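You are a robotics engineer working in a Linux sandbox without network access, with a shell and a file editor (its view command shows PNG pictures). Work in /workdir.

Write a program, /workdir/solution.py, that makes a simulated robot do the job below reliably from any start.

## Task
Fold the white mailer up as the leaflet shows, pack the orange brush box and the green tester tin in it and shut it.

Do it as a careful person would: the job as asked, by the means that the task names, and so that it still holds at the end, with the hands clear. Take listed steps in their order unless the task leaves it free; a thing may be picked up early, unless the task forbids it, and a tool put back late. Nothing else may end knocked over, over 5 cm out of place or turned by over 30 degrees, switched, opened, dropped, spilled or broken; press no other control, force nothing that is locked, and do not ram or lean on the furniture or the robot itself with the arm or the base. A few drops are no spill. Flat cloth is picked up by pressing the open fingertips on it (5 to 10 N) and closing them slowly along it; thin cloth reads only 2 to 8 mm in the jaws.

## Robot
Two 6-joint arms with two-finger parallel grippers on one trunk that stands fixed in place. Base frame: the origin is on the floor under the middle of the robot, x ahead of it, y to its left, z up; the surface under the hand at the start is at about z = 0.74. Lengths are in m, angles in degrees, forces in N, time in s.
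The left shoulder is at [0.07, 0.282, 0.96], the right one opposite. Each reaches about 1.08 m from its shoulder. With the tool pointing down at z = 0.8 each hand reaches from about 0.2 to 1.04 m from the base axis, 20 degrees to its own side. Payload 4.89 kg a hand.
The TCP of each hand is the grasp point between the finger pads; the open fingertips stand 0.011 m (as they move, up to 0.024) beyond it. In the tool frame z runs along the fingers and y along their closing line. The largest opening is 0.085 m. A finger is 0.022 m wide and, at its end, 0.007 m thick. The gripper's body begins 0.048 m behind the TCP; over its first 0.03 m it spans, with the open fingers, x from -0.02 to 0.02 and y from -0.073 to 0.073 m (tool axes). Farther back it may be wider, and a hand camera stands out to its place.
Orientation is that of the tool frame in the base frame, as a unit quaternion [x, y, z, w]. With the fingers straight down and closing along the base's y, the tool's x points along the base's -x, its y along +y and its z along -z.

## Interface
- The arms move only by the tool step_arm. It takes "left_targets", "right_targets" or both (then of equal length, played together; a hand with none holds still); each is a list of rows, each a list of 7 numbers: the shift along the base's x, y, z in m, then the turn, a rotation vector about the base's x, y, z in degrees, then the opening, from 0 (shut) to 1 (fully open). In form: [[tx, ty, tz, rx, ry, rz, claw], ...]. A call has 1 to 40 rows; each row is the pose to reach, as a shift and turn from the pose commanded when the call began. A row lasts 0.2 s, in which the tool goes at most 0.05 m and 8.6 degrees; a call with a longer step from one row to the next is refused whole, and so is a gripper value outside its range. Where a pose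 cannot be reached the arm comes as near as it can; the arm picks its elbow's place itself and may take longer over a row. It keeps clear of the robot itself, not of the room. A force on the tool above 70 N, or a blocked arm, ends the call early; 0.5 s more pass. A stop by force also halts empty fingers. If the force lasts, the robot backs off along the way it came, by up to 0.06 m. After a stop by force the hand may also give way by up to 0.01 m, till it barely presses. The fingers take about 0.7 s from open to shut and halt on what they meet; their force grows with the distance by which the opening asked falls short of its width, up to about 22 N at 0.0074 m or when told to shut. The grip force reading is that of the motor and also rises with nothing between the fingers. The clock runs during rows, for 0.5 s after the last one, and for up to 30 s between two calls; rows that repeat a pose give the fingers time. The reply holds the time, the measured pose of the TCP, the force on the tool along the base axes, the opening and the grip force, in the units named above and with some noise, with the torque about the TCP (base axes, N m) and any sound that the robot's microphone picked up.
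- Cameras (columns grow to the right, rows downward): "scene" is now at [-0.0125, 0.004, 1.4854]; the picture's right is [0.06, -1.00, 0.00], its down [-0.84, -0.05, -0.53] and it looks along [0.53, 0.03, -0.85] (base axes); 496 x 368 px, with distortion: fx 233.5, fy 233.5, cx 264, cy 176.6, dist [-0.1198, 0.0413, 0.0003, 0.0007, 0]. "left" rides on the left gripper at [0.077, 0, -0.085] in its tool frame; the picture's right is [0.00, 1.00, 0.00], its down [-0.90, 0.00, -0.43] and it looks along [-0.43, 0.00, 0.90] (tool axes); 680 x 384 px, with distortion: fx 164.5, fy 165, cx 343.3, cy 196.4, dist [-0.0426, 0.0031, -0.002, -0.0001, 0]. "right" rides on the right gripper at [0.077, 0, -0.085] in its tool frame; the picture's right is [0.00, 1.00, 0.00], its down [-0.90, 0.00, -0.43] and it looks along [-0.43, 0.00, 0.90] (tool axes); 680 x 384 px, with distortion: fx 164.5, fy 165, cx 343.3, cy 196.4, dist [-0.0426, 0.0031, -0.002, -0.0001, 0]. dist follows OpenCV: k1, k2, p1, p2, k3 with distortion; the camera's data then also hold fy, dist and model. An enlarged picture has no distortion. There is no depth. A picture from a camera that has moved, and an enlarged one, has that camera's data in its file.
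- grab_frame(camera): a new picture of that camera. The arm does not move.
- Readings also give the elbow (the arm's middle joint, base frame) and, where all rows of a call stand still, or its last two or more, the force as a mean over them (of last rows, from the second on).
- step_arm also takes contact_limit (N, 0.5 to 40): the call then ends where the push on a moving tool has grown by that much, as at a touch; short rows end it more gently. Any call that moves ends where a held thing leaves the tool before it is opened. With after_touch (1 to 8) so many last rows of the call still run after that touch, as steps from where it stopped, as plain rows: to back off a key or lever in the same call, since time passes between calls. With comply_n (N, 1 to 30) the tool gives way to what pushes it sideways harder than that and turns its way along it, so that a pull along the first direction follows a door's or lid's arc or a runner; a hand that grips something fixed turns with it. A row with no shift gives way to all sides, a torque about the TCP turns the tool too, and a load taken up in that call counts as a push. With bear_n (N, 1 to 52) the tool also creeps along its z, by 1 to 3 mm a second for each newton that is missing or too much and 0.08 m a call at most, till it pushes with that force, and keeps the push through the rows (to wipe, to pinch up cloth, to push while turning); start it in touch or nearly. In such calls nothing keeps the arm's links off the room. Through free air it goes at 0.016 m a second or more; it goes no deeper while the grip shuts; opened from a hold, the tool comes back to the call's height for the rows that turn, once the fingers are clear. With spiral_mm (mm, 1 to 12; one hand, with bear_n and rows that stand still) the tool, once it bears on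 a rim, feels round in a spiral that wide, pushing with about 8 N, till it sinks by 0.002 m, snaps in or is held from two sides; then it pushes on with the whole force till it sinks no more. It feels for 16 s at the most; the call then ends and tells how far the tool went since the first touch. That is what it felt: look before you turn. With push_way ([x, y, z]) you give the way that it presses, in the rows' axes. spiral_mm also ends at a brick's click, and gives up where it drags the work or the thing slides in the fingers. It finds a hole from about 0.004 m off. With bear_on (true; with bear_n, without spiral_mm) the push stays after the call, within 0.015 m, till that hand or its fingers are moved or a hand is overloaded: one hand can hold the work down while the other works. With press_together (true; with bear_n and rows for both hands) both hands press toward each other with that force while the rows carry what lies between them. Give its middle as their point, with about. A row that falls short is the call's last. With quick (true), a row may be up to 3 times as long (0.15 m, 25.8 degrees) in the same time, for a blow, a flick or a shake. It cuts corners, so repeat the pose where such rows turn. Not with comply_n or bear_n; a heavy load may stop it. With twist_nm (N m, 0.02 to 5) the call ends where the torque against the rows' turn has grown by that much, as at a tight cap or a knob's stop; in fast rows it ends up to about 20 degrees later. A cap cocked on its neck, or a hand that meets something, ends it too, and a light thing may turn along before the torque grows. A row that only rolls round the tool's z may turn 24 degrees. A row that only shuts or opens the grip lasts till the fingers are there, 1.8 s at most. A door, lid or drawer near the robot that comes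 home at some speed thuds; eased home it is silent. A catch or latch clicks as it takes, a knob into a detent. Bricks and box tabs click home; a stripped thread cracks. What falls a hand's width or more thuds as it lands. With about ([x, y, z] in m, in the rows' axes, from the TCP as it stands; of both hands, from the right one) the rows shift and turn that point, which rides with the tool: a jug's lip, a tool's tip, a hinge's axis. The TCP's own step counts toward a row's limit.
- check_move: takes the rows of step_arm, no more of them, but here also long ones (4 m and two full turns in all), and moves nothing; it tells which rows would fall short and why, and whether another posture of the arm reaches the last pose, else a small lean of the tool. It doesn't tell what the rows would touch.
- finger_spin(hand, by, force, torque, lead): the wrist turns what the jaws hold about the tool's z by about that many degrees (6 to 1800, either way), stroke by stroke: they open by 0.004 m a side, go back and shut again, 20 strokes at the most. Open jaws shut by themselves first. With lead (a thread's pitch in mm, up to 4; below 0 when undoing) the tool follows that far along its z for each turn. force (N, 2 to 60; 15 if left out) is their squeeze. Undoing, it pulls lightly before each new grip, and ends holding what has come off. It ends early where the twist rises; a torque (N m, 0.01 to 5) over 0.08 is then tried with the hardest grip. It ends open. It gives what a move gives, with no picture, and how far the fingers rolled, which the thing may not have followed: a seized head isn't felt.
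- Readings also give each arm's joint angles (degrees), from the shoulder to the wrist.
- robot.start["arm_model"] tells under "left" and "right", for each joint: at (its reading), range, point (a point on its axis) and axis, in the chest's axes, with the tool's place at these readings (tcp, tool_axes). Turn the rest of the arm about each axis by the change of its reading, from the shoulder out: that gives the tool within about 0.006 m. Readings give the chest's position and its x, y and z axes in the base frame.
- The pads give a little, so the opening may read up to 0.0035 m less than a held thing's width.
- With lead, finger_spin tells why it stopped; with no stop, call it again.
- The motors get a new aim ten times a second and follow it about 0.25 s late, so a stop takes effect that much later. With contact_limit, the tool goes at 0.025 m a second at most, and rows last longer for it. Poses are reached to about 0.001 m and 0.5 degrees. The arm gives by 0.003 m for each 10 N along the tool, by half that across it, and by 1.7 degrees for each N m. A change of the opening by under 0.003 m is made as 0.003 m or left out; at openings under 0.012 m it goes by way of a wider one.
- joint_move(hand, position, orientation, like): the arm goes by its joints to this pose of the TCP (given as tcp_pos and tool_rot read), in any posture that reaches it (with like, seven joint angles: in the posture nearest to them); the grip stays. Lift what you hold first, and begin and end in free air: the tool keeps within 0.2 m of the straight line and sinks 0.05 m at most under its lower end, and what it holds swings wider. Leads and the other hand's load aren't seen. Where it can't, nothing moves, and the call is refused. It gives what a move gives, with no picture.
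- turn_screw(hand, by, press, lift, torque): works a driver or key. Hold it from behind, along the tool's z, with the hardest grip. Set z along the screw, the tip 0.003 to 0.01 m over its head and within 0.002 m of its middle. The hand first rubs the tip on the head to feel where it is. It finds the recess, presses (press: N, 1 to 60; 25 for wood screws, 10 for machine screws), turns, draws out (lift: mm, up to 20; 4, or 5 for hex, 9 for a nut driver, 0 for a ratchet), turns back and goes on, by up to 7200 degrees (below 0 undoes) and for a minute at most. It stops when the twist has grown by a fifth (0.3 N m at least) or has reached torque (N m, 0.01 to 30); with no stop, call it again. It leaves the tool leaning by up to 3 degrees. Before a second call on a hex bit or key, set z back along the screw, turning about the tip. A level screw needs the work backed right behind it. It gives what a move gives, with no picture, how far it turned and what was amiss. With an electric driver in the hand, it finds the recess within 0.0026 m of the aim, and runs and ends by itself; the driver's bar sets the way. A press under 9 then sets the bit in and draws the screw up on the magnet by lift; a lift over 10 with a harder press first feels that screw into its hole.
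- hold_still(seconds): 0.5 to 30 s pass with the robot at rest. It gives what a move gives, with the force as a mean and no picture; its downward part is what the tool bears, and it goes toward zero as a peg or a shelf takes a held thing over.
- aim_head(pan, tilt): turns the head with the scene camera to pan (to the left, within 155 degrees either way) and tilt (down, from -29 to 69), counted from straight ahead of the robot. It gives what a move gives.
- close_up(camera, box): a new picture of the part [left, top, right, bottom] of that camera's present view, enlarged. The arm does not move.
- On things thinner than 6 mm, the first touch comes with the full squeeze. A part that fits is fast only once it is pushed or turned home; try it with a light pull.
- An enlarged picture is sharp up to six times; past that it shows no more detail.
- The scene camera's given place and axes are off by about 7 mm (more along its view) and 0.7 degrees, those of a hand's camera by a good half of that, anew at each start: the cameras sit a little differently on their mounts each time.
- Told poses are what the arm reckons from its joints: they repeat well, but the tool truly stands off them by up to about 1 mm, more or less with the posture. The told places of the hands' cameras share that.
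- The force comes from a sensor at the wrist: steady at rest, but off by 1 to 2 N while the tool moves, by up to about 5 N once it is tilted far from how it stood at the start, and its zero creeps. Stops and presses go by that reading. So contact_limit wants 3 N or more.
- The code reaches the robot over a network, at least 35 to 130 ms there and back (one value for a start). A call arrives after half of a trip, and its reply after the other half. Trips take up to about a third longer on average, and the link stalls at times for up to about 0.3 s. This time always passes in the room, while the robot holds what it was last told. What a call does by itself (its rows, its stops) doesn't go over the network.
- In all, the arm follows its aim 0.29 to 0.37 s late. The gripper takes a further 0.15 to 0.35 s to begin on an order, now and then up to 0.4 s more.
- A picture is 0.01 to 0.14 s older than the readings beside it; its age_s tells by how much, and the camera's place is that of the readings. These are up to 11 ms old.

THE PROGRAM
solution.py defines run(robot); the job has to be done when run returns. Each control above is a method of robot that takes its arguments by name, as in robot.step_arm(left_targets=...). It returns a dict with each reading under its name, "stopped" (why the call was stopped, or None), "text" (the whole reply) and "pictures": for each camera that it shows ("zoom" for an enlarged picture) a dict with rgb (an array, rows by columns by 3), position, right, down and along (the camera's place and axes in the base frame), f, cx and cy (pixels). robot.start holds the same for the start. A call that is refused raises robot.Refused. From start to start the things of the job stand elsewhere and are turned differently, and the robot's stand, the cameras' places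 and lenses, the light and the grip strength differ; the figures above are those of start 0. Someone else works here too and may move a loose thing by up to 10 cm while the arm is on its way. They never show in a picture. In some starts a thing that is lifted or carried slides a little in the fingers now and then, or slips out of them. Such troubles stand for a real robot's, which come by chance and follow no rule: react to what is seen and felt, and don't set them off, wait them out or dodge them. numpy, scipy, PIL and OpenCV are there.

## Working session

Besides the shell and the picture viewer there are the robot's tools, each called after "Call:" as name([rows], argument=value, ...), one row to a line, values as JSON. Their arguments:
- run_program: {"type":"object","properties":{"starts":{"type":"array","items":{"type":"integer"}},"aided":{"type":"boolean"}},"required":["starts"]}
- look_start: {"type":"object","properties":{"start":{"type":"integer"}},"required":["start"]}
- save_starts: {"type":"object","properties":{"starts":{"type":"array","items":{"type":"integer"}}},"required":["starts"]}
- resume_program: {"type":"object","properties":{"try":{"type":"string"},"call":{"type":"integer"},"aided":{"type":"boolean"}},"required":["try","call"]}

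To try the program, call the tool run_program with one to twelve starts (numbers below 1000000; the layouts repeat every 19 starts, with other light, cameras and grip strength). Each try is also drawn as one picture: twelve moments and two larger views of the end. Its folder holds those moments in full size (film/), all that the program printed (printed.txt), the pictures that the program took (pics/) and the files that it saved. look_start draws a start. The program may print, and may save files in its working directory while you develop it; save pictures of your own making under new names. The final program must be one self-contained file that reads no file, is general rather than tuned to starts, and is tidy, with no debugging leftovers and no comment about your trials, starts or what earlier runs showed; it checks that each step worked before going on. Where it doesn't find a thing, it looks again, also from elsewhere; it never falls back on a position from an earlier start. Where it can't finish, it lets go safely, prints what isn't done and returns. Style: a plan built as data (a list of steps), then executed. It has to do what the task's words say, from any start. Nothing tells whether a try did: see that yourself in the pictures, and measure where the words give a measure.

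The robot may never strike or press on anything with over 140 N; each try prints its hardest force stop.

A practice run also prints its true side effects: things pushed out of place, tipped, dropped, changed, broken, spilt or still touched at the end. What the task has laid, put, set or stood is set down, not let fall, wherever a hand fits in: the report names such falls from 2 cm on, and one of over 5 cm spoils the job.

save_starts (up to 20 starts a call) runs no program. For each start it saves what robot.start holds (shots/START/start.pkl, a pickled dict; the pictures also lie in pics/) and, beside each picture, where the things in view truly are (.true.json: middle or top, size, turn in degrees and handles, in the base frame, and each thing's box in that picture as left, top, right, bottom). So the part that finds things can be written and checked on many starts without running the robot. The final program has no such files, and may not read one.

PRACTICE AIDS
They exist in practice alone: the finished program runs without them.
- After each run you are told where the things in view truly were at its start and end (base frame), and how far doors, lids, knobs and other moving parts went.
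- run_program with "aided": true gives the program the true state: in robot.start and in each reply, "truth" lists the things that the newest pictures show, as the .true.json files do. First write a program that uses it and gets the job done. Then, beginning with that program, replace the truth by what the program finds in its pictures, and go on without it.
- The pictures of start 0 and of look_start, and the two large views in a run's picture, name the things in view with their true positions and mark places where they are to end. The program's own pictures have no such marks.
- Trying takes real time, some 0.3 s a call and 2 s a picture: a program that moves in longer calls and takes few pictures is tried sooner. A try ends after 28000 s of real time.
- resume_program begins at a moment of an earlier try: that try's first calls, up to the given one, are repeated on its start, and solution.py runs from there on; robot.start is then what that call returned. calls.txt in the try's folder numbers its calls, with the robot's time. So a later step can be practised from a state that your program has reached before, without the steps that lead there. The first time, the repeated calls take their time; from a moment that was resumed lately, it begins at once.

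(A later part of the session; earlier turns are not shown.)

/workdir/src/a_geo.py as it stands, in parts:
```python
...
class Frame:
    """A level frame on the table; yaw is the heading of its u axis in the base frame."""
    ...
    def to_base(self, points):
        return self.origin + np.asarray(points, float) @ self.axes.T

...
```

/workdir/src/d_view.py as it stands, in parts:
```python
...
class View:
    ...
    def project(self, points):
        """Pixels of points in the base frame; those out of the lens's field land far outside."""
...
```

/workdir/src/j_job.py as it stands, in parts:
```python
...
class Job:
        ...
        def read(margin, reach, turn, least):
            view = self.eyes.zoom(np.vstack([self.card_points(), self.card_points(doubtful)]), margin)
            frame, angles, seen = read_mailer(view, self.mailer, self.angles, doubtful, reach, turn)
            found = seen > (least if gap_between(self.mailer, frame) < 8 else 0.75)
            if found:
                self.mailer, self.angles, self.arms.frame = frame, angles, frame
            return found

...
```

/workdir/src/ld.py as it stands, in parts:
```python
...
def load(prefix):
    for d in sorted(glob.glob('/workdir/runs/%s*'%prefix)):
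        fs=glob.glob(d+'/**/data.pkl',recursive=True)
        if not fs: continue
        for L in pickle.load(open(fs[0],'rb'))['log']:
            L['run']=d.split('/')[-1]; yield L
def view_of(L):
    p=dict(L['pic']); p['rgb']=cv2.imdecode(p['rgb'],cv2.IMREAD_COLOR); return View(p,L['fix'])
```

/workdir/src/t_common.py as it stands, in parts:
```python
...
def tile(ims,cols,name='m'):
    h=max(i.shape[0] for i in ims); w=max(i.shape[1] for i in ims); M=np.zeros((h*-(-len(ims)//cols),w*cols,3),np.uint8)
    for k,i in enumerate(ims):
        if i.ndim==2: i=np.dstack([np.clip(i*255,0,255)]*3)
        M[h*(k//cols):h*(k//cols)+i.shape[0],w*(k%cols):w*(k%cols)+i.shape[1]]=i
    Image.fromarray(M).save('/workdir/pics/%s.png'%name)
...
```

```bash
cd /workdir; ls runs/063_start63; ls runs/063_start63/pics | wc -l; grep -n "" runs/063_start63/trace.txt | awk -F: '{print}' | grep -E "^[0-9]+:#?(2[0-5][0-9]) " | head -70; head -5 runs/063_start63/trace.txt
```

```text
calls.txt
data.pkl
film
film.png
log.txt
pics
printed.txt
solution.py
trace.txt
222
139:200 478 l 14 [-416.1  -12.1  235.3] 85.0 F [ 0.9 -0.5 -0.4] o [-0.4 -0.4 -0.1]  rest:262 travel:224
140:205 488 r 15 [133.  105.8 200.9] 44.1 F [ 1.3 -0.4 -2.6] o [ 0.3 -0.8 -0.6]  come:256 travel:224
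141:207 491 r 8 [ 55.3  85.4 126.1] 44.1 F [ 1.2 -0.3 -2.6] o [ 0.4 -0.9 -0.6]  grip_lid:1583 pinch:1564
142:208 493 r 5 [ 54.8  85.9 125.4] 2.0 F [ 1.  -0.6 -2.8] o [ 0.2 -1.1 -0.3]  pinch:1565 grasp:233
143:209 496 r 10 [ 55.3  53.2 129.3] 2.0 F [ 0.5 -0.5 -3.1] o [ 0.3 -0.9 -0.6]  grip_lid:1584 tilt_lid:1587
144:210 499 l 14 [-224.3   -3.6   40.7] 0.0 F [ 1.2  1.  -0.6] o [ 0.5 -0.8 -2.7]  come:256 travel:224
145:211 501 r 5 [ 67.2  53.2 142.2] 2.0 F [ 0.1 -0.9 -3.6] o [ 1.4  1.3 -0.3]  fold_side:1712 raise_side:1739
146:212 503 l 8 [-176.    -2.4    7.8] 0.0 F [ 0.7  1.1 -0.9] o [ 0.7 -0.7 -3.3]  fold_side:1712 raise_side:1740
147:213 505 r 5 [ 55.5  53.6 129.6] 2.0 F [ 1.2 -0.2 -2.3] o [ 0.6  0.9 -1.2]  fold_side:1712 raise_side:1741
148:214 507 r 8 [ 55.7  80.2 126.9] 2.0 F [ 1.2 -1.1 -2.7] o [ 0.9  1.3 -1.2]  raise_side:1742 tilt_lid:1587
149:215 513 l 24 [-106.     0.8   75.3] 45.6 F [ 0.9  1.1 -1.2] o [ 1.1 -1.1 -2.8]  fold_side:1712 raise_side:1743
150:216 515 r 8 [ 55.6  53.1 129.5] 2.0 F [ 0.8 -0.2 -2.9] o [ 1.8  1.  -0.9]  raise_side:1744 tilt_lid:1587
151:217 520 l 20 [-68.8  -0.3  50.1] 42.9 F [1.7 0.6 0.4] o [ 0.7 -0.5 -3. ]  fold_side:1713
152:218 525 l 19 [-76.   -2.7  14.8] 20.3 F [ 2.3 -0.1  1.3] o [ 0.4 -0.5 -3.1]  fold_side:1717
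153:219 533 l 12 [-83.   -1.8  12.8] 8.2 F [ 1.8 -1.3  6.3] o [-1.2  0.  -3.5]  fold_side:1720
154:220 536 l 6 [-83.9  -2.1  70.6] 35.1 F [ 0.9 -0.4 -1.2] o [ 0.9 -0.4 -3.2]  fold_side:1721
155:221 537 l 3 [-83.4  -4.3  60.7] 0.0 F [ 1.5 -0.  -0.4] o [ 0.1 -0.6 -3.1]  fold_side:1724
156:222 539 l 8 [-83.1  -4.4  58.5] 0.0 F [ 0.7 -1.5  5.4] o [ 0.5 -0.3 -3.2]  fold_side:1727 bear:249
157:223 542 l 8 [-83.   -4.4  58.3] 0.0 F [-0.2 -1.7 10.2] o [ 0.9 -0.2 -3.3]  fold_side:1727 bear:249
158:224 544 l 8 [-82.7  -4.4  58.2] 0.0 F [-0.4 -2.5 15.1] o [ 1.1 -0.1 -3.7]  fold_side:1727 bear:249
159:225 545 l 2 [-83.2  -3.9  84.6] 0.0 F [ 0.7 -0.5  0.1] o [ 0.6 -0.7 -2.8]  fold_side:1729
160:226 547 l 8 [-182.6  -39.7  114.2] 0.0 F [ 1.  -0.1 -0.5] o [ 0.8 -0.5 -2.7]  fold_side:1730 withdraw:1546
161:227 550 l 9 [-416.2  -12.4  228.7] 84.6 F [-0.1 -1.1 -0.7] o [ 0.3 -0.3 -2.9]  rest:262 travel:224
162:228 551 l 1 [-415.7  -10.7  235.7] 84.6 F [ 0.7 -0.6 -1.1] o [ 0.1 -0.7 -3.1]  rest:262 travel:224
163:229 552 r 4 [ 55.1  53.3 129.9] 44.1 F [ 1.3 -0.3 -2.7] o [ 0.4 -0.3 -1.3]  spy_release:1964 release:244
164:230 554 r 8 [133.3  52.8 207.2] 44.1 F [ 0.2 -0.2 -2.9] o [ 0.5 -0.5 -0.1]  fold_side:1731 release_lid:1591
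165:231 558 r 14 [420.6 -90.6 235. ] 85.0 F [-0.7 -0.   0.4] o [ 0.2 -0.5 -0.5]  rest:262 travel:224
166:236 568 l 13 [-132.    54.5  207. ] 43.7 F [ 1.2  1.  -0.1] o [-0.4 -1.   0.7]  come:256 travel:224
167:238 570 l 8 [-55.   55.2 130.3] 43.7 F [ 1.5  1.1 -0.4] o [-0.3 -0.4  0.6]  grip_lid:1583 pinch:1564
168:239 572 l 5 [-55.5  55.3 130.3] 2.0 F [0.7 0.5 0.1] o [-0.3 -0.4  0.4]  pinch:1565 grasp:233
169:240 573 l 1 [-55.6  54.2 130.1] 2.0 F [ 1.2  0.9 -0.4] o [-0.4 -0.3  0.4]  grip_lid:1584 tilt_lid:1587
170:241 577 r 15 [225.2  -2.2  40.6] 0.0 F [ 1.5 -1.2 -2.9] o [ 1.2  1.1 -0.3]  come:256 travel:224
171:242 578 l 5 [-71.5  54.3 133.2] 2.0 F [ 1.6  0.3 -0.4] o [ 1.1 -1.2 -3. ]  fold_side:1712 raise_side:1739
172:243 581 r 8 [176.2  -3.4   8.2] 0.0 F [ 1.2 -0.4 -2.8] o [ 1.8  0.7 -0.3]  fold_side:1712 raise_side:1740
173:244 582 l 5 [-55.2  53.6 130.4] 2.0 F [ 0.7  0.9 -0.4] o [ 1.8 -0.6 -2.9]  fold_side:1712 raise_side:1741
174:245 585 l 8 [-55.2  80.8 127.5] 2.0 F [ 0.3  0.5 -0.2] o [ 1.8 -0.2 -3.3]  raise_side:1742 tilt_lid:1587
175:246 590 r 24 [105.7   0.2  75.4] 45.2 F [ 1.3 -1.1 -3.1] o [ 1.1  1.2 -0.4]  fold_side:1712 raise_side:1743
176:247 592 l 8 [-55.   53.6 130.4] 2.0 F [ 0.8  1.5 -0.6] o [ 1.1 -0.9 -3.5]  raise_side:1744 tilt_lid:1587
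177:248 597 r 20 [68.5 -1.1 50. ] 45.2 F [ 0.4 -0.4 -0.9] o [ 0.1  0.5 -0.2]  fold_side:1713
178:249 602 r 19 [76.3 -3.3 14.9] 21.8 F [-1.3 -0.7  1.1] o [ 2.   0.5 -0.9]  fold_side:1717
179:250 606 r 12 [83.9 -3.4 13.5] 6.2 F [ 0.5 -1.5  8. ] o [ 1.1  1.2 -1.4]  fold_side:1720
180:251 609 r 6 [84.2 -3.2 70.8] 35.1 F [-0.2 -0.7  0. ] o [ 1.3  0.7 -1.2]  fold_side:1721
181:252 610 r 3 [84.2 -5.3 60.7] 0.0 F [-0.2 -0.8  0.7] o [ 1.6  0.6 -0.9]  fold_side:1724
182:253 612 r 8 [83.6 -5.1 57.9] 0.0 F [-0.  -1.2  5.7] o [ 1.3  0.7 -1.1]  fold_side:1727 bear:249
183:254 614 r 2 [83.6 -5.4 88.3] 0.0 F [-0.8 -0.4  0.2] o [ 1.3  0.8 -0.8]  fold_side:1729
184:255 616 r 8 [183.4 -40.3 118.7] 0.0 F [-1.  -0.3  0.2] o [ 1.6  0.9 -1. ]  fold_side:1730 withdraw:1546
185:256 618 r 9 [420.  -91.1 233.2] 85.0 F [-0.5 -0.3  0.8] o [ 1.2  0.3 -1. ]  rest:262 travel:224
186:257 620 l 4 [-55.8  53.8 129.8] 44.1 F [ 1.5  0.6 -0.8] o [-0.6 -0.   0.3]  spy_release:1964 release:244
187:258 622 l 8 [-133.1   54.1  207.9] 44.1 F [ 1.   0.7 -0.7] o [-0.7 -0.   0.6]  fold_side:1731 release_lid:1591
188:259 625 l 13 [-416.3   -5.9  236.1] 85.0 F [ 0.9 -0.1  0. ] o [-0.1 -0.3  0.5]  rest:262 travel:224
1 2 l 6 [-420.1  420.   234.5] 85.0 F [-0.1 -0.3 -0.7] o [-0.1  0.4 -0.2]  rest:262 travel:224
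2 4 r 8 [419.9 420.  234.3] 85.0 F [-0.1 -0.4 -0.2] o [ 0.6 -0.1 -0.2]  rest:262 travel:224
10 14 l 21 [ 0.  -0.3 35.3] 0.0 F [ 0.1 -0.2 -0.3] o [-0.2  0.1 -0.4]  come:256 travel:224
11 18 l 33 [0.4 0.1 1.7] 0.0 F [-0.1 -0.6  0.4] o [-0.2  0.1  0. ] STOP survey:1266 feel_table:1292
12 21 l 8 [0.4 0.  1.6] 0.0 F [-0.7 -0.8  2.8] o [-0.4  0.3  0.3]  feel_table:1294 bear:249
```

```bash
cd /workdir; sed -n '210,232p' runs/063_start63/calls.txt | cut -c1-330; ls runs/063_start63/pics | grep -E "^2[0-6]" ; ls runs/063_start63/film
```

```text
210 499.4 s step_arm
211 501.0 s step_arm
212 503.3 s step_arm
213 505.0 s step_arm
214 507.2 s step_arm
215 512.7 s step_arm
216 515.0 s step_arm
217 520.3 s step_arm
218 524.7 s step_arm
219 532.9 s step_arm
220 535.8 s step_arm
221 537.0 s step_arm
222 539.3 s step_arm
223 541.6 s step_arm
224 543.9 s step_arm
225 544.9 s step_arm
226 547.2 s step_arm
227 549.8 s step_arm
228 550.7 s step_arm
229 552.1 s step_arm
230 554.4 s step_arm
231 557.9 s step_arm
232 558.0 s close_up
215_zoom.json
215_zoom.png
216_zoom.json
216_zoom.png
217_zoom.json
217_zoom.png
218_zoom.json
218_zoom.png
221_zoom.json
221_zoom.png
241_zoom.json
241_zoom.png
242_zoom.json
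242_zoom.png
243_zoom.json
243_zoom.png
244_zoom.json
244_zoom.png
246_zoom.json
246_zoom.png
00_0s.png
01_21s.png
02_65s.png
03_108s.png
04_157s.png
05_259s.png
06_377s.png
07_585s.png
08_688s.png
09_810s.png
10_997s.png
11_1051s.png
```

```bash
cd /workdir/src; cat c_card.py d_view.py
```

```text
# ---------------------------------------------------------------- the mailer's shape

CARD = 1.6
Panel = namedtuple("Panel", "parent hinge outward outline")


def symmetric(half):
    return half + [(-u, v) for u, v in reversed(half)]


def cut_blank():
    """The panels of the flat blank, each after the one that it hangs on."""
    panels = {
        "floor": Panel(None, None, None, symmetric([(85.8, -53.5), (85.8, 53.5)])),
        "front": Panel("floor", (0, -53.5), (0, -1), symmetric(
            [(83.4, -53.5), (83.4, -106.7), (11, -106.7), (9, -100.4), (3.8, -96.4)])),
        "back": Panel("floor", (0, 53.5), (0, 1), symmetric([(83.4, 53.5), (83.4, 107.5)])),
        "lid": Panel("back", (0, 107.5), (0, 1), symmetric([(77.4, 107.5), (77.4, 212)])),
        "flap": Panel("lid", (0, 212), (0, 1), symmetric(
            [(72.8, 212), (72.8, 237.5), (71, 245), (67, 252), (60, 257), (51.5, 259)])),
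    }
    ear = [(83.4, 55.3), (127.5, 55.3), (131.4, 59), (131.4, 89.2), (107.2, 103.4), (83.4, 105)]
    parts = (
        ("front ear", "front", 83.4, [(u, -v) for u, v in ear]),
        ("back ear", "back", 83.4, ear),
        ("outer", "floor", 85.8, [(85.8, -54), (139.8, -54), (139.8, 54), (85.8, 54)]),
        ("top", "{} outer", 139.8, [(139.8, -51), (144.6, -51), (144.6, 51), (139.8, 51)]),
        ("inner", "{} top", 144.6, [(144.6, -51), (195.5, -48), (195.5, 48), (144.6, 51)]),
        ("wing", "lid", 77.4, [(77.4, 109.2), (84, 110.1), (92.2, 114), (99, 119.5), (106.7, 128),
                               (115.5, 140.8), (122.2, 152.6), (122.2, 190), (77.4, 206)]),
    )
    for hand, side in SIDE.items():
        for name, parent, hinge, outline in parts:
            panels[f"{hand} {name}"] = Panel(parent.format(hand), (side * hinge, 0), (side, 0),
                                             [(side * u, v) for u, v in outline])
    return panels


PANELS = cut_blank()
PANEL_MAP_CORNER = np.array([-210, -120])


def draw_panels():
    """The number of the panel at each point of the flat blank, at two cells a mm; -1 beside it."""
    cells = np.full((780, 840), -1, np.int32)
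    for number, panel in enumerate(PANELS.values()):
        cv2.fillPoly(cells, [np.round(32 * (panel.outline - PANEL_MAP_CORNER)).astype(np.int32)], number, shift=4)
    return cells


PANEL_MAP = draw_panels()


def panel_at(points):
    cells = np.round(2 * (points[..., :2] - PANEL_MAP_CORNER)).astype(int)
    return PANEL_MAP[np.clip(cells[..., 1], 0, 779), np.clip(cells[..., 0], 0, 839)]


def sample_outline(outline, spacing):
    """Points along a polygon, clear of its corners, and the outward direction at each."""
    corners = np.array(outline, float)
    sense = np.sign(cv2.contourArea(corners.astype(np.float32), oriented=True))
    points, outward = [], []
    for start, end in zip(corners, np.roll(corners, -1, 0)):
        count = round(np.linalg.norm(end - start) / spacing)
        along = unit(end - start)
        points += [[*(start + (end - start) * (i + 0.5) / count), 0] for i in range(count)]
        outward += [[sense * along[1], -sense * along[0], 0]] * count
    return np.array(points), np.array(outward)


def sample_rims():
    rims = [sample_outline(panel.outline, 6) for panel in PANELS.values()]
    points, outward = (np.vstack(part) for part in zip(*rims))
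    owner = np.repeat(np.arange(len(rims)), [len(rim[0]) for rim in rims])
    return points, outward, owner, panel_at(points + outward) < 0


RIM_POINTS, RIM_OUTWARD, RIM_PANEL, RIM_CUT = sample_rims()


def fold(angles):
    """The turn and the shift that take each panel's middle plane to its folded place."""
    placed = {"floor": (np.eye(3), CARD / 2 * Z)}
    for name, panel in list(PANELS.items())[1:]:
        turn, shift = placed[panel.parent]
        bend = rot([panel.outward[1], -panel.outward[0], 0], angles.get(name, 0))
        hinge = np.array([*panel.hinge, 0])
        placed[name] = (turn @ bend, turn @ (hinge - bend @ hinge) + shift)
    return tuple(np.array(part) for part in zip(*placed.values()))


def locked_angles(hand):
    """The angles of the panels that this side's wall holds fast once its tabs are home."""
    names = ["front", "back", *(f"{hand} {part}" for part in ("front ear", "back ear", "outer", "top", "inner"))]
    return dict.fromkeys(names, 89.5)


def swinging(angles):
    """Those of the folded panels that may give a little."""
    held = {name for hand in HANDS for name in locked_angles(hand) if locked_angles(hand).items() <= angles.items()}
    return [name for name in angles if name not in held and not name.endswith(("top", "inner"))]


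# ---------------------------------------------------------------- pictures

class View:
    """A picture with its camera; fix is a shift and a turn of the camera along its own axes."""

    def __init__(self, picture, fix=np.zeros(6)):
        self.picture = picture
        self.rgb = np.asarray(picture["rgb"], np.float32)
        self.focus = np.array([picture["f"], picture.get("fy", picture["f"])])
        self.middle = np.array([picture["cx"], picture["cy"]]) - 0.5
        self.correct(fix)

    def correct(self, fix):
        axes = np.column_stack([self.picture[name] for name in ("right", "down", "along")])
        self.eye = 1000 * np.array(self.picture["position"]) + axes @ fix[:3]
        self.axes = axes @ Rotation.from_rotvec(fix[3:], degrees=True).as_matrix()

    def project(self, points):
        """Pixels of points in the base frame; those out of the lens's field land far outside."""
        seen = (points - self.eye) @ self.axes
        flat = seen[..., :2] / np.maximum(seen[..., 2:], 1e-3)
        r2 = (flat ** 2).sum(-1, keepdims=True)
        if self.picture.get("dist") is not None:
            k1, k2, p1, p2, k3 = self.picture["dist"]
            flat = (flat * (1 + k1 * r2 + k2 * r2 ** 2 + k3 * r2 ** 3 + 2 * flat @ [[p2], [p1]]) + r2 * [p2, p1])
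        return np.where(r2 < 6, self.middle + self.focus * flat, -1e4)

    def shows(self, pixels, margin=2):
        return ((pixels >= margin) & (pixels <= np.array(self.rgb.shape[1::-1]) - 1 - margin)).all(-1)

    def scale(self, points):
        """Pixels a mm at these points."""
        return self.focus[0] / np.linalg.norm(points - self.eye, axis=-1)


def sample(image, pixels):
    pixels = pixels.astype(np.float32)
    flat = pixels.reshape(len(pixels), -1, 2)
    values = cv2.remap(image, flat[..., 0], flat[..., 1], cv2.INTER_LINEAR, borderMode=cv2.BORDER_REPLICATE)
    return values.reshape(pixels.shape[:-1] + image.shape[2:])


def colours_around(view, middle, half):
    """Colours of the table within half of that point; where the view shows little of it, of the whole picture."""
    steps = np.linspace(-half, half, 41)
    pixels = view.project(middle + np.array([[x, y, 0] for x in steps for y in steps]))
    pixels = pixels[view.shows(pixels)]
    return 1 + (sample(view.rgb, pixels) if len(pixels) > 50 else view.rgb[::8, ::8].reshape(-1, 3))


def card_cues(view, around):
    """Images that drop from card to the wood around that point: whiteness, and for shaded faces darkness and light."""
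    colours = colours_around(view, around, 240)
    warmth = colours[:, 2] / colours[:, 0]
    red, green, blue = np.moveaxis(view.rgb / np.median(colours[np.abs(warmth - np.percentile(warmth, 25)) < 0.04], 0), -1, 0)
    return np.dstack([1.5 * (blue - 0.85 * red), -0.8 * green, 0.8 * green]).astype(np.float32)


Edges = namedtuple("Edges", "points along outward channels", defaults=[1])


def edge_normals(view, edges):
    pixels = view.project(edges.points)
    along = unit(view.project(edges.points + edges.along) - pixels + 1e-9)
    normals = along[:, ::-1] * (1, -1)
    sense = np.sign(((view.project(edges.points + edges.outward) - pixels) * normals).sum(-1))
    return pixels, along, normals * sense[:, None]


def trace_edges(view, image, edges, span):
    """Seeks, within span mm across each edge, where the image drops outward in any of that edge's channels.

    Gives the pixels found, the edges' normals in the picture and the heights of the drops.
    """
    pixels, along, normals = edge_normals(view, edges)
    spans = np.maximum(span * view.scale(edges.points), 1.5)
    reach = math.ceil(spans.max()) + 3
    across = np.arange(-reach, reach + 0.25, 0.5)
    lines = pixels[:, None] + across[:, None] * normals[:, None]
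    profile = np.mean([sample(image, lines + shift * along[:, None]) for shift in (-1.5, 0, 1.5)], 0)
    drop = (np.atleast_3d(-8 * ndimage.gaussian_filter1d(profile, 1.2, axis=1, order=1)) * edges.channels).max(2)
    peaks = (drop >= np.roll(drop, 1, 1)) & (drop > np.roll(drop, -1, 1)) & (np.abs(across) <= spans[:, None])
    merit = np.where(peaks, np.sqrt(np.maximum(drop, 0)) * (1 - 0.5 * (across / spans[:, None]) ** 2), 0)
    best = np.clip(merit.argmax(1), 1, len(across) - 2)
    before, height, after = (drop[np.arange(len(best)), best + i] for i in (-1, 0, 1))
    offset = across[best] + 0.25 * np.clip((after - before) / np.maximum(2 * height - before - after, 1e-6), -1, 1)
    found = (merit.max(1) > 0) & view.shows(pixels, 4)
    return pixels + offset[:, None] * normals, normals, np.where(found, height, 0)


def settle(values, prior, spread, misfit):
    """A few robust Gauss-Newton steps; misfit gives residuals in units of their expected size."""
    values = np.array(values, float)
    for _ in range(3):
        residual = misfit(values)
        slopes = np.column_stack([(misfit(values + 0.02 * step) - residual) / 0.02 for step in np.eye(len(values))])
        weighted = slopes.T / (1 + residual ** 2 / 4)
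        values -= np.linalg.solve(weighted @ slopes + np.diag(spread ** -2.0),
                                  weighted @ residual + (values - prior) / spread ** 2)
    return values


def mailer_edges(frame, angles, eye, chosen=None):
    """The rims of the faces turned to the eye that have wood or a cut face beyond, and which rim points these are.

    Down on the table, an end of darkness is the rim of a shadow and not of the card.
    """
    turns, shifts = fold(angles)
    eye = frame.from_base(eye)
    turn, normal = turns[RIM_PANEL], turns[RIM_PANEL, :, 2]
    points = np.einsum("nij,nj->ni", turn, RIM_POINTS) + shifts[RIM_PANEL]
    outward = np.einsum("nij,nj->ni", turn, RIM_OUTWARD)
    sight = unit(eye - points)
    facing = (normal * sight).sum(-1)
    points = points + CARD / 2 * np.sign(facing)[:, None] * normal
    along = np.cross(normal, outward)
    beyond = np.cross(along, sight) * np.sign(facing)[:, None]
    if chosen is None:
        def covered(probes, from_distance):
            start = np.einsum("pij,npi->npj", turns, probes[:, None] - shifts)
            way = np.einsum("pij,ni->npj", turns, sight)
            distance = -start[..., 2] / np.where(np.abs(way[..., 2]) < 1e-6, 1e-6, way[..., 2])
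            hit = panel_at(start + distance[..., None] * way) == np.arange(len(turns))
            return (hit & (distance > from_distance) & (RIM_PANEL[:, None] != np.arange(len(turns)))).any(1)

        cut_face_shows = RIM_CUT & ((outward * sight).sum(-1) > 0.35)
        chosen = ((np.abs(facing) > 0.06) & ~covered(points - 1.5 * beyond, 1.5) & ~covered(points + beyond, 4)
                  & (cut_face_shows | ~(covered(points + 1.5 * beyond, -1e3) | covered(points + 4 * beyond, -1e3))))
    channels = points[chosen, None, 2:] > (-np.inf, 6, -np.inf)
    return Edges(frame.to_base(points[chosen]), along[chosen] @ frame.axes.T, beyond[chosen] @ frame.axes.T, channels), chosen


class TopView:
    """A grid of square cells on a level plane; rows run along the base's x, columns along its y."""

    def __init__(self, middle, half, cell):
        self.cell = cell
        steps = np.arange(-half, half + cell / 2, cell)
        self.points = np.stack([*np.meshgrid(middle[0] + steps, middle[1] + steps, indexing="ij"),
                                np.full((len(steps),) * 2, middle[2])], -1)
        self.corner = self.points[0, 0]

    def draw(self, view, image):
        """The image laid on the plane, and where the view shows the plane."""
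        blur = 0.4 * self.cell * view.scale(self.points.mean((0, 1)))
        pixels = view.project(self.points)
        return sample(cv2.GaussianBlur(image, (0, 0), blur), pixels), view.shows(pixels)

    def cells(self, points):
        return (points[..., :2] - self.corner[:2]) / self.cell

    def read(self, image, points):
        cells = np.clip(np.round(self.cells(points)).astype(int), 0, len(image) - 1)
        return image[cells[..., 0], cells[..., 1]]


def search_mailer(view, cues, frame, angles, reach, turn):
    """The few frames within reach and turn of this one where the picture's lines run most like the mailer's."""
    cell, half = 4, 68
    top = TopView(frame.origin, cell * (half + reach // cell), cell)
    image, shown = top.draw(view, cues)
    slopes = np.gradient(image, axis=0) + 1j * np.gradient(image, axis=1)
    lines = (slopes ** 2).sum(-1) * ndimage.binary_erosion(shown)
    lines = lines / (np.abs(lines) + 0.06 ** 2)
    lines = cv2.GaussianBlur(np.dstack([lines.real, lines.imag]).astype(np.float32), (0, 0), 0.8)

    def on_table(points):
        rays = points - view.eye
        return (view.eye + rays * (frame.origin[2] - view.eye[2]) / rays[:, 2:] - frame.origin)[:, :2]

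    scores, frames = [], []
    for yaw in frame.yaw + np.arange(-turn, turn + 1, 3):
        edges, _ = mailer_edges(Frame(*frame.origin[:2], yaw, frame.origin[2]), angles, view.eye)
        places = on_table(edges.points)
        across = (unit(on_table(edges.points + edges.along) - places + 1e-9) @ (1j, -1)) ** 2
        pattern = np.zeros((2 * half + 1, 2 * half + 1, 2), np.float32)
        np.add.at(pattern, tuple(np.clip(np.round(places / cell).astype(int) + half, 0, 2 * half).T),
                  np.column_stack([across.real, across.imag]) / len(places))
        match = cv2.matchTemplate(lines, pattern, cv2.TM_CCORR)
        row, column = np.unravel_index(match.argmax(), match.shape)
        scores.append(match.max())
        frames.append(Frame(*top.points[row + half, column + half, :2], wrap(yaw + 90) - 90, frame.origin[2]))
    peaks = np.flatnonzero(scores == ndimage.maximum_filter1d(scores, 5))
    return [frames[i] for i in sorted(peaks, key=lambda i: -scores[i])[:3]]


EDGE_DROP = 0.12


def fit_mailer(view, cues, frame, angles, loose=()):
    """Refines the frame, and the angles of the loose panels, on the edges."""
    def unpack(values):
        return Frame(*values[:3], frame.origin[2]), {**angles, **dict(zip(loose, values[3:]))}

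    prior = np.array([*frame.place, *[angles.get(name, 0) for name in loose], 0])
    values, spread = prior, np.array([20, 20, 10, *[4] * len(loose), 0.1])
    for span in (9, 5, 3, 2):
        edges, chosen = mailer_edges(*unpack(values), view.eye)
        found, normals, drop = trace_edges(view, cues, edges, span)
        weight = np.clip(drop / EDGE_DROP - 1, 0, 1) / (0.15 * span * view.scale(edges.points))

        def misfit(trial):
            points = mailer_edges(*unpack(trial), view.eye, chosen)[0].points
            return weight * (((view.project(points) - found) * normals).sum(-1) + trial[-1])

        values = settle(values, prior, spread, misfit)
    return unpack(values)


def edge_support(view, cues, frame, angles, span=2):
    """For each rim point: 1 where its edge is seen, -1 where it is missing, 0 where none is due."""
    edges, chosen = mailer_edges(frame, angles, view.eye)
    drop = trace_edges(view, cues, edges, span)[2]
    support = np.zeros(len(chosen))
    support[chosen] = np.clip(drop / EDGE_DROP - 2, -1, 1) * view.shows(view.project(edges.points), 4)
    return support


def find_mailer(view, cues, frame, angles, reach, turn):
    fits = [fit_mailer(view, cues, start, angles)[0]
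            for start in (frame, *search_mailer(view, cues, frame, angles, reach, turn))]
    return max(fits, key=lambda fit: edge_support(view, cues, fit, angles).sum())


def fold_choices(name):
    """The ways in which a step can leave this panel and those that move with it."""
    if name.endswith("outer"):
        return [{name: outer, name.replace("outer", "top"): roll, name.replace("outer", "inner"): roll}
                for outer in range(0, 91, 5) for roll in (0, 30, 55, 75, 90)]
    if name == "lid":
        return [{name: lid, "flap": flap} for lid in range(-3, 91, 3) for flap in (62, min(105, 90 + 0.7 * (90 - lid)))]
    return [{name: angle} for angle in np.arange(-10, 76 if name == "flap" else 106, 2.5)]


def seek_fold(view, cues, frame, angles, name):
    return max(({**angles, **choice} for choice in fold_choices(name)),
               key=lambda trial: edge_support(view, cues, frame, trial, 3).sum())


def read_mailer(view, frame, angles, doubtful, reach, turn):
    """The mailer's frame and angles, seeking the doubtful ones anew, and the share of its edges that is seen."""
    cues, results = card_cues(view, frame.origin), []
    for place in (find_mailer(view, cues, frame, angles, reach, turn), frame)[:1 + bool(doubtful)]:
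        folds = angles
        for _ in range(1 + bool(doubtful)):
            for name in doubtful:
                folds = seek_fold(view, cues, place, folds, name)
            if doubtful:
                place = find_mailer(view, cues, place, folds, 40, 9)
            place, folds = fit_mailer(view, cues, place, folds, swinging(folds))
        support, due = edge_support(view, cues, place, folds), mailer_edges(place, folds, view.eye)[1]
        results.append((support.sum(), place, folds, np.mean(support[due] > 0)))
    return max(results, key=lambda result: result[0])[1:]


def calibrate(views, frame):
    """Finds how each camera sits on its mount from pictures (camera, view) of the flat blank.

    Gives the blank's frame, the cameras' fixes and the least share of edges that a picture then shows.
    """
    cameras = sorted({camera for camera, _ in views})
    cues = [card_cues(view, frame.to_base(60 * V)) for _, view in views]
    values = prior = np.array([*frame.origin, frame.yaw] + [0] * 7 * len(cameras), float)
    spread = np.concatenate([[30, 30, 0.1, 5]] + [[8, 8, 12, 0.8, 0.8, 0.8, 0.3] if camera == "scene" else
                                                [4, 4, 6, 0.4, 0.4, 0.4, 0.3] for camera in cameras])

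    def unpack(trial):
        fixes = dict(zip(cameras, trial[4:].reshape(-1, 7)))
        for camera, view in views:
            view.correct(fixes[camera][:6])
        return Frame(trial[0], trial[1], trial[3], trial[2]), fixes

    def misfit(trial):
        blank, fixes = unpack(trial)
        residuals = []
        for (camera, view), (chosen, found, normals, drop) in zip(views, marks):
            pixels = view.project(blank.to_base(RIM_POINTS[chosen] + CARD * Z))
            gaps = ((pixels - found) * normals).sum(-1) + fixes[camera][6]
            residuals.append(gaps * (drop > 2 * EDGE_DROP) / tolerance)
        return np.concatenate(residuals)

    for span, tolerances in ((9, (10, 3, 1)), (4, (1, 0.5)), (2.5, (0.3,))):
        frame, marks = unpack(values)[0], []
        for (_, view), cue in zip(views, cues):
            edges, chosen = mailer_edges(find_mailer(view, cue, frame, {}, 48, 3) if values is prior else frame, {}, view.eye)
            marks.append((chosen, *trace_edges(view, cue[..., 0], edges, span)))
        for tolerance in tolerances:
            values = settle(values, prior, spread, misfit)
    frame, fixes = unpack(values)
    supports = [edge_support(view, cue, frame, {}, 1) for (_, view), cue in zip(views, cues)]
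    return (frame, {camera: fix[:6] for camera, fix in fixes.items()},
            min(np.mean(support[support != 0] > 0) for support in supports))
```

```bash
cd /workdir/src; cat t23.py t_common.py ld.py; cat z_dev.py; ls ../runs/063_start63/pics | tr '\n' ' ' | cut -c1-2500
```

```text
# raw crop | fit overlay, after a fresh read: t23.py run:n ...
import sys
exec(open('ld.py').read())
ims=[]
for a in sys.argv[1:]:
    r,n=a.split(':'); L=[l for l in load(r) if l['run']==r and l['n']==int(n)][0]; v=view_of(L); F=Frame(*L['mailer']); w=card_cues(v,F.origin)
    G,A,seen=read_mailer(v,F,L['angles'],(),60,15); T=true_frame(L['truth']); print(a,G.place-T.place,'%.2f'%seen,{k:round(x) for k,x in A.items() if 'front'==k or k in('back','lid','flap')})
    p=v.project(G.to_base([[-100,-60,0],[100,-60,0],[-100,60,60],[100,60,60]])); x0,y0=np.maximum(p.min(0)-8,0).astype(int); x1,y1=(p.max(0)+8).astype(int); k=600/(x1-x0)
    raw=cv2.resize(v.rgb,None,fx=k,fy=k,interpolation=cv2.INTER_CUBIC).clip(0,255).astype(np.uint8); o=overlay(v,G,A,w,k)
    ims+=[i[int(y0*k):int(y1*k),int(x0*k):int(x1*k)] for i in (raw,o)]
tile(ims,2)
import pickle,glob,time,json
from PIL import Image
for f in ('a_geo','b_arms','c_card','d_view','e_things','f_table','g_poses','h_layout'):
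    try: exec(open('/workdir/src/%s.py'%f).read())
    except FileNotFoundError: pass
np.set_printoptions(precision=2,suppress=True,linewidth=200)
def true_frame(truth):
    T={t['name']:t for t in truth}; m=T['white mailer']; A=[[0,0]]; Bp=[m['centre'][:2]]
    ref={'front wall':(0,-53.5),'back wall':(0,53.5),'left outer wall':(-85.8,0),'right outer wall':(85.8,0)}
    ang=lambda n:T.get('white mailer '+n,{}).get('now')
    for n,k in (('left',-1),('right',1)):
        for w,kk in (('front',-1),('back',1)):
            a=ang(w+' wall')
            if a is not None: ref['%s %s ear'%(n,w)]=(k*83.4,kk*(53.5+27.5*cos(a)))
        a=ang(n+' outer wall')
        if a is not None: ref[n+' wall top']=(k*(85.8+54*cos(a)),0)
    if ang('back wall') is not None: ref['lid']=(0,53.5+54*cos(ang('back wall')))
    for n,p in ref.items():
        t=T.get('white mailer '+n)
        if t: A.append(p); Bp.append(t['pivot'][:2])
    A=np.array(A,float); Bp=np.array(Bp)*1000; a=A-A.mean(0); b=Bp-Bp.mean(0)
    yaw=m['yaw'] if len(A)<4 else math.degrees(math.atan2((a[:,0]*b[:,1]-a[:,1]*b[:,0]).sum(),(a*b).sum()))
    c=Bp.mean(0)-rot(Z,yaw)[:2,:2]@A.mean(0)
    return Frame(c[0],c[1],yaw,740)
def data(run='044'): return {int(d.split('start')[1]):pickle.load(open(glob.glob(d+'/**/data.pkl',recursive=True)[0],'rb')) for d in sorted(glob.glob('/workdir/runs/%s_*'%run))}
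def tile(ims,cols,name='m'):
    h=max(i.shape[0] for i in ims); w=max(i.shape[1] for i in ims); M=np.zeros((h*-(-len(ims)//cols),w*cols,3),np.uint8)
    for k,i in enumerate(ims):
        if i.ndim==2: i=np.dstack([np.clip(i*255,0,255)]*3)
        M[h*(k//cols):h*(k//cols)+i.shape[0],w*(k%cols):w*(k%cols)+i.shape[1]]=i
    Image.fromarray(M).save('/workdir/pics/%s.png'%name)
def overlay(view,frame,angles,white=None,k=1):
    im=cv2.resize(view.rgb,None,fx=k,fy=k,interpolation=cv2.INTER_CUBIC).clip(0,255).astype(np.uint8)
    e,ch=mailer_edges(frame,angles,view.eye); s=edge_support(view,white,frame,angles)[ch] if white is not None else np.ones(len(e.points))
    for p,q in zip(view.project(e.points),s): cv2.circle(im,tuple(np.round(((p+.5)*k-.5)*16).astype(int).tolist()),16,(0,0,255) if q>0 else (255,0,0),-1,cv2.LINE_AA,4)
    return im
def shots():
    for s in sorted(int(d.split('/')[-1]) for d in glob.glob('/workdir/shots/*')):
        S=pickle.load(open('/workdir/shots/%d/start.pkl'%s,'rb'))
        T={t['name']:t for c in ('left','right','scene') for t in json.load(open('/workdir/shots/%d/pics/000_%s.true.json'%(s,c)))['things']}
        yield s,S,T
exec(open('/workdir/src/t_common.py').read())
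_src=open('/workdir/src/z_dev.py').read(); exec(_src[_src.index("NAMES = "):_src.index("class Spy")])
def load(prefix):
    for d in sorted(glob.glob('/workdir/runs/%s*'%prefix)):
        fs=glob.glob(d+'/**/data.pkl',recursive=True)
        if not fs: continue
        for L in pickle.load(open(fs[0],'rb'))['log']:
            L['run']=d.split('/')[-1]; yield L
def view_of(L):
    p=dict(L['pic']); p['rgb']=cv2.imdecode(p['rgb'],cv2.IMREAD_COLOR); return View(p,L['fix'])


# ======== development wrapper
import pickle, sys, time, traceback
np.set_printoptions(precision=1, suppress=True, linewidth=200)
LOG = []; _print = print; OUT = open('log.txt', 'w'); TRACE = open('trace.txt', 'w')
def print(*a, **k): _print(*a, file=OUT, flush=True)
NAMES = {'front wall': 'front', 'back wall': 'back', 'lid': 'lid', 'tuck flap': 'flap'}
for _h in HANDS:
    NAMES.update({f'{_h} outer wall': f'{_h} outer', f'{_h} wall top': f'{_h} top', f'{_h} inner wall': f'{_h} inner', f'{_h} lid wing': f'{_h} wing',
                  f'{_h} front ear': f'{_h} front ear', f'{_h} back ear': f'{_h} back ear'})
def short(n): return n.replace('left ', 'L').replace('right ', 'R').replace('front ear', 'fe').replace('back ear', 'be')
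def true_angles(truth): return {NAMES[t['name'][13:]]: t['now'] for t in truth or [] if t['name'][13:] in NAMES and 'now' in t}
def true_frame(truth):
    T = {t['name']: t for t in truth or []}
    if 'white mailer' not in T: return None
    m = T['white mailer']; A = []; Bp = []; an = true_angles(truth); turns, shifts = fold(an); names = list(PANELS)
    for tn, n in NAMES.items():
        t = T.get('white mailer ' + tn); par = PANELS[n].parent; chain = []; p = par
        while p != 'floor': chain.append(p); p = PANELS[p].parent
        if not t or any(c not in an for c in chain) or 'wing' in n: continue
        h = np.array([*PANELS[n].hinge, 0.])
        if 'ear' in n: h[1] = 81 * (1 if 'back' in n else -1)
        i = names.index(par); A.append((turns[i] @ h + shifts[i])[:2]); Bp.append(t['pivot'][:2])
    if len(A) < 3: return Frame(m['centre'][0] * 1000, m['centre'][1] * 1000, m['yaw'], 740)
    A = np.array(A + [[0, 0]]); Bp = np.array(Bp + [m['centre'][:2]]) * 1000; a = A - A.mean(0); b = Bp - Bp.mean(0)
    yaw = math.degrees(math.atan2((a[:, 0] * b[:, 1] - a[:, 1] * b[:, 0]).sum(), (a * b).sum()))
    return Frame(*(Bp.mean(0) - rot(Z, yaw)[:2, :2] @ A.mean(0)), yaw, 740)
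class Spy:
    def __init__(s, r): s.r = r; s.start = r.start; s.Refused = r.Refused; s.truth = None; s.job = None; s.tag = ''; s.n = 0; s.t = 0; s.known = {}; s.number = -1; s.peak = (0, 0)
    def __getattr__(s, name):
        def call(**kw):
            r = getattr(s.r, name)(**kw); s.n += 1; s.t = r.get('time', s.t)
            for l in r.get('text', '').split('\n'):
                if any(w in l for w in ('heard', 'leant', 'out of reach')): print('  !%d' % s.n, l[:90])
            if r.get('stopped') and 'as much as' not in r['stopped'] and not ('held thing' in r['stopped'] and not s.job.arms.loads): print('  !%d STOP' % s.n, r['stopped'][:70], [f.name for f in traceback.extract_stack()[-5:-1]])
            if name == 'step_arm' and s.job:
                for h in HANDS: s.peak = max(s.peak, (round(float(np.linalg.norm(r[h + '_force']))), s.n)) if 'bear_n' not in kw and h + '_targets' in kw else s.peak
            if name == 'step_arm' and s.job:
                h = 'left' if 'left_targets' in kw else 'right'; a = s.job.arms; a.reading = r; who = [f.name + ':%d' % f.lineno for f in traceback.extract_stack()[-6:-1] if f.name not in ('move', 'follow', 'spy_follow', 'act', 'attempt', 'carry_out')]
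                _print(s.n, '%.0f' % s.t, h[0], len(kw[h + '_targets']), a.felt(h).tip, '%.1f' % a.opening(h), 'F', np.array(r[h + '_force']) @ a.frame.axes, 'o', np.array(r[OTHER[h] + '_force']) @ a.frame.axes, 'STOP' * bool(r['stopped']), *who[-2:], file=TRACE, flush=True)
            if name in ('grab_frame', 'close_up'):
                s.truth = r.get('truth'); j = s.job; s.known.update(true_angles(s.truth))
                pic = dict(next(iter(r['pictures'].values()))); pic['rgb'] = cv2.imencode('.png', pic['rgb'])[1]
                f = sys._getframe(1); who = []
                while f and len(who) < 4: who.append(f.f_code.co_name); f = f.f_back
                LOG.append(dict(n=s.n, tag=s.tag, who=who, camera=kw['camera'], pic=pic, truth=s.truth, known=dict(s.known), fix=j.eyes.fixes[kw['camera']], angles=dict(j.angles),
                                mailer=j.mailer and (*j.mailer.place, j.mailer.origin[2]), hands={h: vars(j.arms.measured(h)) for h in HANDS}))
            return r
        return call
_look = Job.look
def spy_look(self, *a, **k):
    moved = _look(self, *a, **k); spy = self.robot; F = true_frame(spy.truth)
    if F:
        e = self.mailer.place - F.place; an = true_angles(spy.truth)
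        bad = ' '.join('%s %.0f/%.0f' % (short(n), self.angles.get(n, 0), x) for n, x in an.items() if abs(x - self.angles.get(n, 0)) > 7)
        if np.abs(e * (1, 1, 2)).max() > 1.8 or bad or a or moved > 5: print('  look%d' % spy.n, e, 'moved %.0f' % moved, bad, '|', ' '.join('%s %.0f/%s' % (short(n), self.angles[n], an.get(n)) for n in a))
        if CHEAT:
            before = Frame(*LOG[-1]['mailer']); self.mailer = self.arms.frame = Frame(*F.place, self.mailer.origin[2])
            self.angles = {n: an.get(n, LOG[-1]['angles'][n]) for n in LOG[-1]['angles']}; moved = gap_between(before, self.mailer)
    return moved
Job.look = spy_look
_follow = Job.follow
def spy_follow(self, hand, *a, **k):
    r = _follow(self, hand, *a, **k)
    if self.robot.number in SNAP: self.eyes.zoom(self.mailer.to_base([[0, 50, 50]]), 190)
    return r
Job.follow = spy_follow
_find = find_thing
def find_thing(view, thing, around, reach):
    f = _find(view, thing, around, reach); t = [t for t in SPY[0].truth or [] if t['name'] == thing.name]
    e = f and t and np.array([*(f.origin - np.array(t[0]['centre']) * 1000 + [0, 0, thing.height / 2]), 0 if thing is TIN else wrap(f.yaw - t[0]['yaw'], 180)])
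    if not f or (t and np.abs(e).max() > 3.5): print('  find%d' % SPY[0].n, thing.name[:5], sys._getframe(1).f_code.co_name, e if f else ('NONE', t and t[0]['centre']))
    return f
_shut = Job.is_shut
def spy_shut(self, least):
    r = _shut(self, least); print('  shut', self.angles['lid'], self.angles['flap'], '/', self.robot.known.get('lid'), self.robot.known.get('flap')); return r
Job.is_shut = spy_shut
_packed = Job.is_packed
def spy_packed(self, thing):
    r = _packed(self, thing); print('  packed', r, self.mailer.from_base(self.things[thing].origin), 'yaw %.0f' % wrap(self.things[thing].yaw - self.mailer.yaw, 180)); return r
Job.is_packed = spy_packed
_release = Arms.release
def spy_release(self, hand, opening):
    if self.opening(hand) > 15: print('  set down', self.felt(hand).tip, np.array(self.reading[hand + '_force']))
    _release(self, hand, opening)
Arms.release = spy_release
SPY = []
def state(job): return dict(mailer=(*job.mailer.place, job.mailer.origin[2]), angles=job.angles, things={t.name: (*f.place, f.origin[2]) for t, f in job.things.items()},
                            packed=[t.name for t in job.packed], fixes={c: f.tolist() for c, f in job.eyes.fixes.items()},
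                            spots=[(*f.place, f.origin[2]) for f in job.layout.spots.values()], least=job.layout.least)
def setup(robot):
    spy = Spy(robot); SPY.append(spy); job = spy.job = Job(spy); first = 0
    if RESUME:
        first, S, blob = RESUME; by = {t.name: t for t in (TIN, BRUSH)}
        job.mailer = job.arms.frame = Frame(*S['mailer']); job.angles = S['angles']; job.things = {by[n]: Frame(*f) for n, f in S['things'].items()}
        job.packed = {by[n] for n in S['packed']}; job.eyes.fixes = {c: np.array(f) for c, f in S['fixes'].items()}
        import zlib, base64
        T = Table.__new__(Table); T.top = TopView(np.array([520, -40, S['mailer'][3]]), 560, 4)
        T.to_things, T.to_edge = (signed_distance(m, 4) * k for m, k in zip(np.frombuffer(zlib.decompress(base64.b64decode(blob[0])), bool).reshape(2, 281, 281), (1, -1)))
        L = job.layout = Layout.__new__(Layout); L.table = T; L.blank = job.mailer; L.shoulders = {h: np.array(p) for h, p in blob[1].items()}; T.walls = [(np.array(n), d) for n, d in blob[2]]
        pts = T.top.points[::2, ::2].reshape(-1, 1, 3); L.origins = pts[(T.support(pts) > 20) & (T.clearance(pts) > 20)][:, None]
        L.spots = dict(zip(('box', 'flat'), (Frame(*f) for f in S['spots']))); L.least = S['least']; job.eyes.view('scene')
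    return spy, job, first
def run(robot):
    spy, job, first = setup(robot); plan = make_plan(job); states = {}; t0 = time.time()
    try:
        for number, step in list(enumerate(plan))[first:LAST]:
            spy.tag = step.name; spy.number = number; spy.peak = (0, 0); was = dict(spy.known); done = carry_out(job, step)
            if job.layout: states[number + 1] = (spy.n, state(job))
            if number == 0 and done: print('  blank', job.mailer.place, 'z %.1f' % job.mailer.origin[2], 'A', job.layout.spots['flat'].place, 'C', job.layout.spots['box'].place)
            print(number, '#%d' % spy.n, '%.0fs' % spy.t, step.name[:24], 'ok' if done else 'FAILED', 'F%d@%d' % spy.peak, ' '.join('%s %.0f' % (short(n), x) for n, x in spy.known.items() if abs(x - was.get(n, 0)) > 2.5))
            if not done: break
        if job.layout: job.eyes.view('scene'); print('END', ' '.join('%s %.0f' % (short(n), x) for n, x in spy.known.items()), 'real %.0f' % (time.time() - t0))
        _print('last step', number, done)
    except Exception: traceback.print_exc(file=OUT); _print('EXCEPTION')
    finally:
        import zlib, base64
        blob = job.layout and (base64.b64encode(zlib.compress(np.array([job.layout.table.to_things < 0, job.layout.table.to_edge > 0]).tobytes())).decode(), {h: p.tolist() for h, p in job.layout.shoulders.items()}, [(n.tolist(), float(d)) for n, d in job.layout.table.walls])
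        pickle.dump(dict(log=LOG, states=states, blob=blob), open('data.pkl', 'wb'))
000_left.json 000_left.png 000_right.json 000_right.png 000_scene.json 000_scene.png 005_scene.json 005_scene.png 006_zoom.json 006_zoom.png 007_scene.json 007_scene.png 008_zoom.json 008_zoom.png 009_scene.json 009_scene.png 010_zoom.json 010_zoom.png 017_zoom.json 017_zoom.png 020_left.json 020_left.png 022_left.json 022_left.png 025_left.json 025_left.png 027_left.json 027_left.png 031_right.json 031_right.png 034_right.json 034_right.png 036_right.json 036_right.png 039_right.json 039_right.png 041_zoom.json 041_zoom.png 042_zoom.json 042_zoom.png 044_zoom.json 044_zoom.png 045_scene.json 045_scene.png 046_zoom.json 046_zoom.png 047_zoom.json 047_zoom.png 048_zoom.json 048_zoom.png 051_right.json 051_right.png 058_right.json 058_right.png 069_zoom.json 069_zoom.png 104_zoom.json 104_zoom.png 105_zoom.json 105_zoom.png 107_zoom.json 107_zoom.png 108_zoom.json 108_zoom.png 110_zoom.json 110_zoom.png 122_zoom.json 122_zoom.png 123_zoom.json 123_zoom.png 124_zoom.json 124_zoom.png 126_zoom.json 126_zoom.png 152_zoom.json 152_zoom.png 153_zoom.json 153_zoom.png 154_zoom.json 154_zoom.png 155_zoom.json 155_zoom.png 157_zoom.json 157_zoom.png 170_zoom.json 170_zoom.png 171_zoom.json 171_zoom.png 172_zoom.json 172_zoom.png 174_zoom.json 174_zoom.png 189_zoom.json 189_zoom.png 190_zoom.json 190_zoom.png 191_zoom.json 191_zoom.png 192_zoom.json 192_zoom.png 195_zoom.json 195_zoom.png 215_zoom.json 215_zoom.png 216_zoom.json 216_zoom.png 217_zoom.json 217_zoom.png 218_zoom.json 218_zoom.png 221_zoom.json 221_zoom.png 241_zoom.json 241_zoom.png 242_zoom.json 242_zoom.png 243_zoom.json 243_zoom.png 244_zoom.json 244_zoom.png 246_zoom.json 246_zoom.png 275_zoom.json 275_zoom.png 276_zoom.json 276_zoom.png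 277_zoom.json 277_zoom.png 278_zoom.json 278_zoom.png 280_zoom.json 280_zoom.png 305_zoom.json 305_zoom.png 306_zoom.json 306_zoom.png 307_zoom.json 307_zoom.png 309_right.json 309_right.png 315_right.json 315_right.png 317_zoom.json 317_zoom.png 326_zoom.json 326_zoom.png 332_zoom.json 332_zoom.png 335_right.json 335_right.png 337_zoom.json 337_zoom.png 338_zoom.json 338_zoom.png 340_left.json 340_left.png 347_zoom.json 347_zoom.png 354_zoom.json 354_zoom.png 357_right.json 357_right.png 359_zoom.json 359_zoom.png 361_zoom.json 361_zoom.png 375_zoom.json 375_zoom.png 376_zoom.json 376_zoom.png 378_zoom.json 378_zoom.png 392_zoom.json 392_zoom.png 393_zoom.json 393_zoom.png 395_zoom.json 395_zoom.png 409_zoom.json 409_zoom.png 410_zoom.json 410_zoom.png 412_zoom.js
```

```bash
cd /workdir/src; cat > t32.py <<'E'
# raw crops of logged pictures: t32.py run:n ...
import sys
exec(open('ld.py').read())
ims=[]
for a in sys.argv[1:]:
    r,n=a.split(':'); L=[l for l in load(r) if l['run']==r and l['n']==int(n)][0]; v=view_of(L); G=Frame(*L['mailer'])
    if L['camera']=='scene':
        p=v.project(G.to_base([[-125,-60,0],[125,-60,0],[-125,60,60],[125,60,60],[-125,-60,60],[125,-60,60]])); x0,y0=np.maximum(p.min(0)-8,0).astype(int); x1,y1=(p.max(0)+8).astype(int); k=700/(x1-x0)
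        raw=cv2.resize(v.rgb,None,fx=k,fy=k,interpolation=cv2.INTER_CUBIC).clip(0,255).astype(np.uint8); ims.append(raw[int(y0*k):int(y1*k),int(x0*k):int(x1*k)])
    else: ims.append(v.rgb.astype(np.uint8))
tile(ims,2)
E
python3 t32.py 063_start63:201 063_start63:232 063_start63:260 063_start63:286; grep -n "fold_side:1720" ../runs/06[123]*/trace.txt | awk '{print $1,$3,$4,$5,$6,$7,$8,$9,$10,$11,$12,$13,$14}' | sed 's/..\/runs\///; s/trace.txt:[0-9]*://' | cut -c1-90
```

```text
063_start59/219 l 12 [-83.9 -2.5 13.8] 6.5 F [ 1. -0.6 7.4] o
063_start59/247 r 12 [83.6 -2.3 13.5] 6.5 F [ 0.1 -1.5 8.9] o
063_start60/221 l 12 [-83.8 -2.5 14.1] 6.4 F [-0.8 -1.8 8. ] o
063_start60/249 r 12 [82.8 -2.7 14.8] 6.4 F [-2.4 -1.7 9.6] o [
063_start62/222 l 12 [-82.3 -2.9 13.2] 9.1 F [-0.1 -0.6 1.3] o [-0.8
063_start62/223 l 9 [-83.6 -3. 10.7] 6.5 F [-1.2 -1. 0.2] o [
063_start62/253 r 12 [83.2 -2.4 14.4] 6.5 F [-1.8 -2.4 9.1] o [-2.1
063_start63/219 l 12 [-83. -1.8 12.8] 8.2 F [ 1.8 -1.3 6.3] o
063_start63/250 r 12 [83.9 -3.4 13.5] 6.2 F [ 0.5 -1.5 8. ]
063_start66/226 l 12 [-83.8 -3.4 14.4] 6.4 F [-0.8 -1.5 10.6] o [-0.8
063_start66/254 r 12 [83.8 -2.6 13.6] 6.4 F [-0.3 -1.5 8.4] o [-0.9
063_start68/218 l 12 [-83.2 -2.6 14.2] 6.2 F [ 0.9 -1.5 9.7] o
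063_start68/246 r 12 [83.6 -3.3 14.2] 6.2 F [ 0.4 -2.8 8.7] o
063_start71/216 l 12 [-82.8 -2. 14.8] 6.4 F [2.5 0.9 8.8] o [
063_start71/244 r 12 [83.7 -2.4 14.3] 6.4 F [ 0.7 0. 10.5] o
063_start72/222 l 12 [-83.8 -2.5 13.9] 6.4 F [ 0.5 -0.8 7.1] o
063_start72/250 r 12 [81.4 -2.6 14.2] 6.4 F [-2.8 -1.1 7.2] o [1.8
063_start74/222 l 12 [-83.9 -2.6 14. ] 6.4 F [ 0.7 -1.1 7.8]
063_start74/250 r 12 [83.6 -2.4 14.3] 6.4 F [-0.3 1. 9.1] o [
063_start75/228 l 12 [-83.6 -2.8 12.6] 6.5 F [-0.9 -1. 7.2] o [
063_start75/256 r 12 [81.8 -2.2 15.2] 6.5 F [-5.3 -1.9 7.9] o [
```

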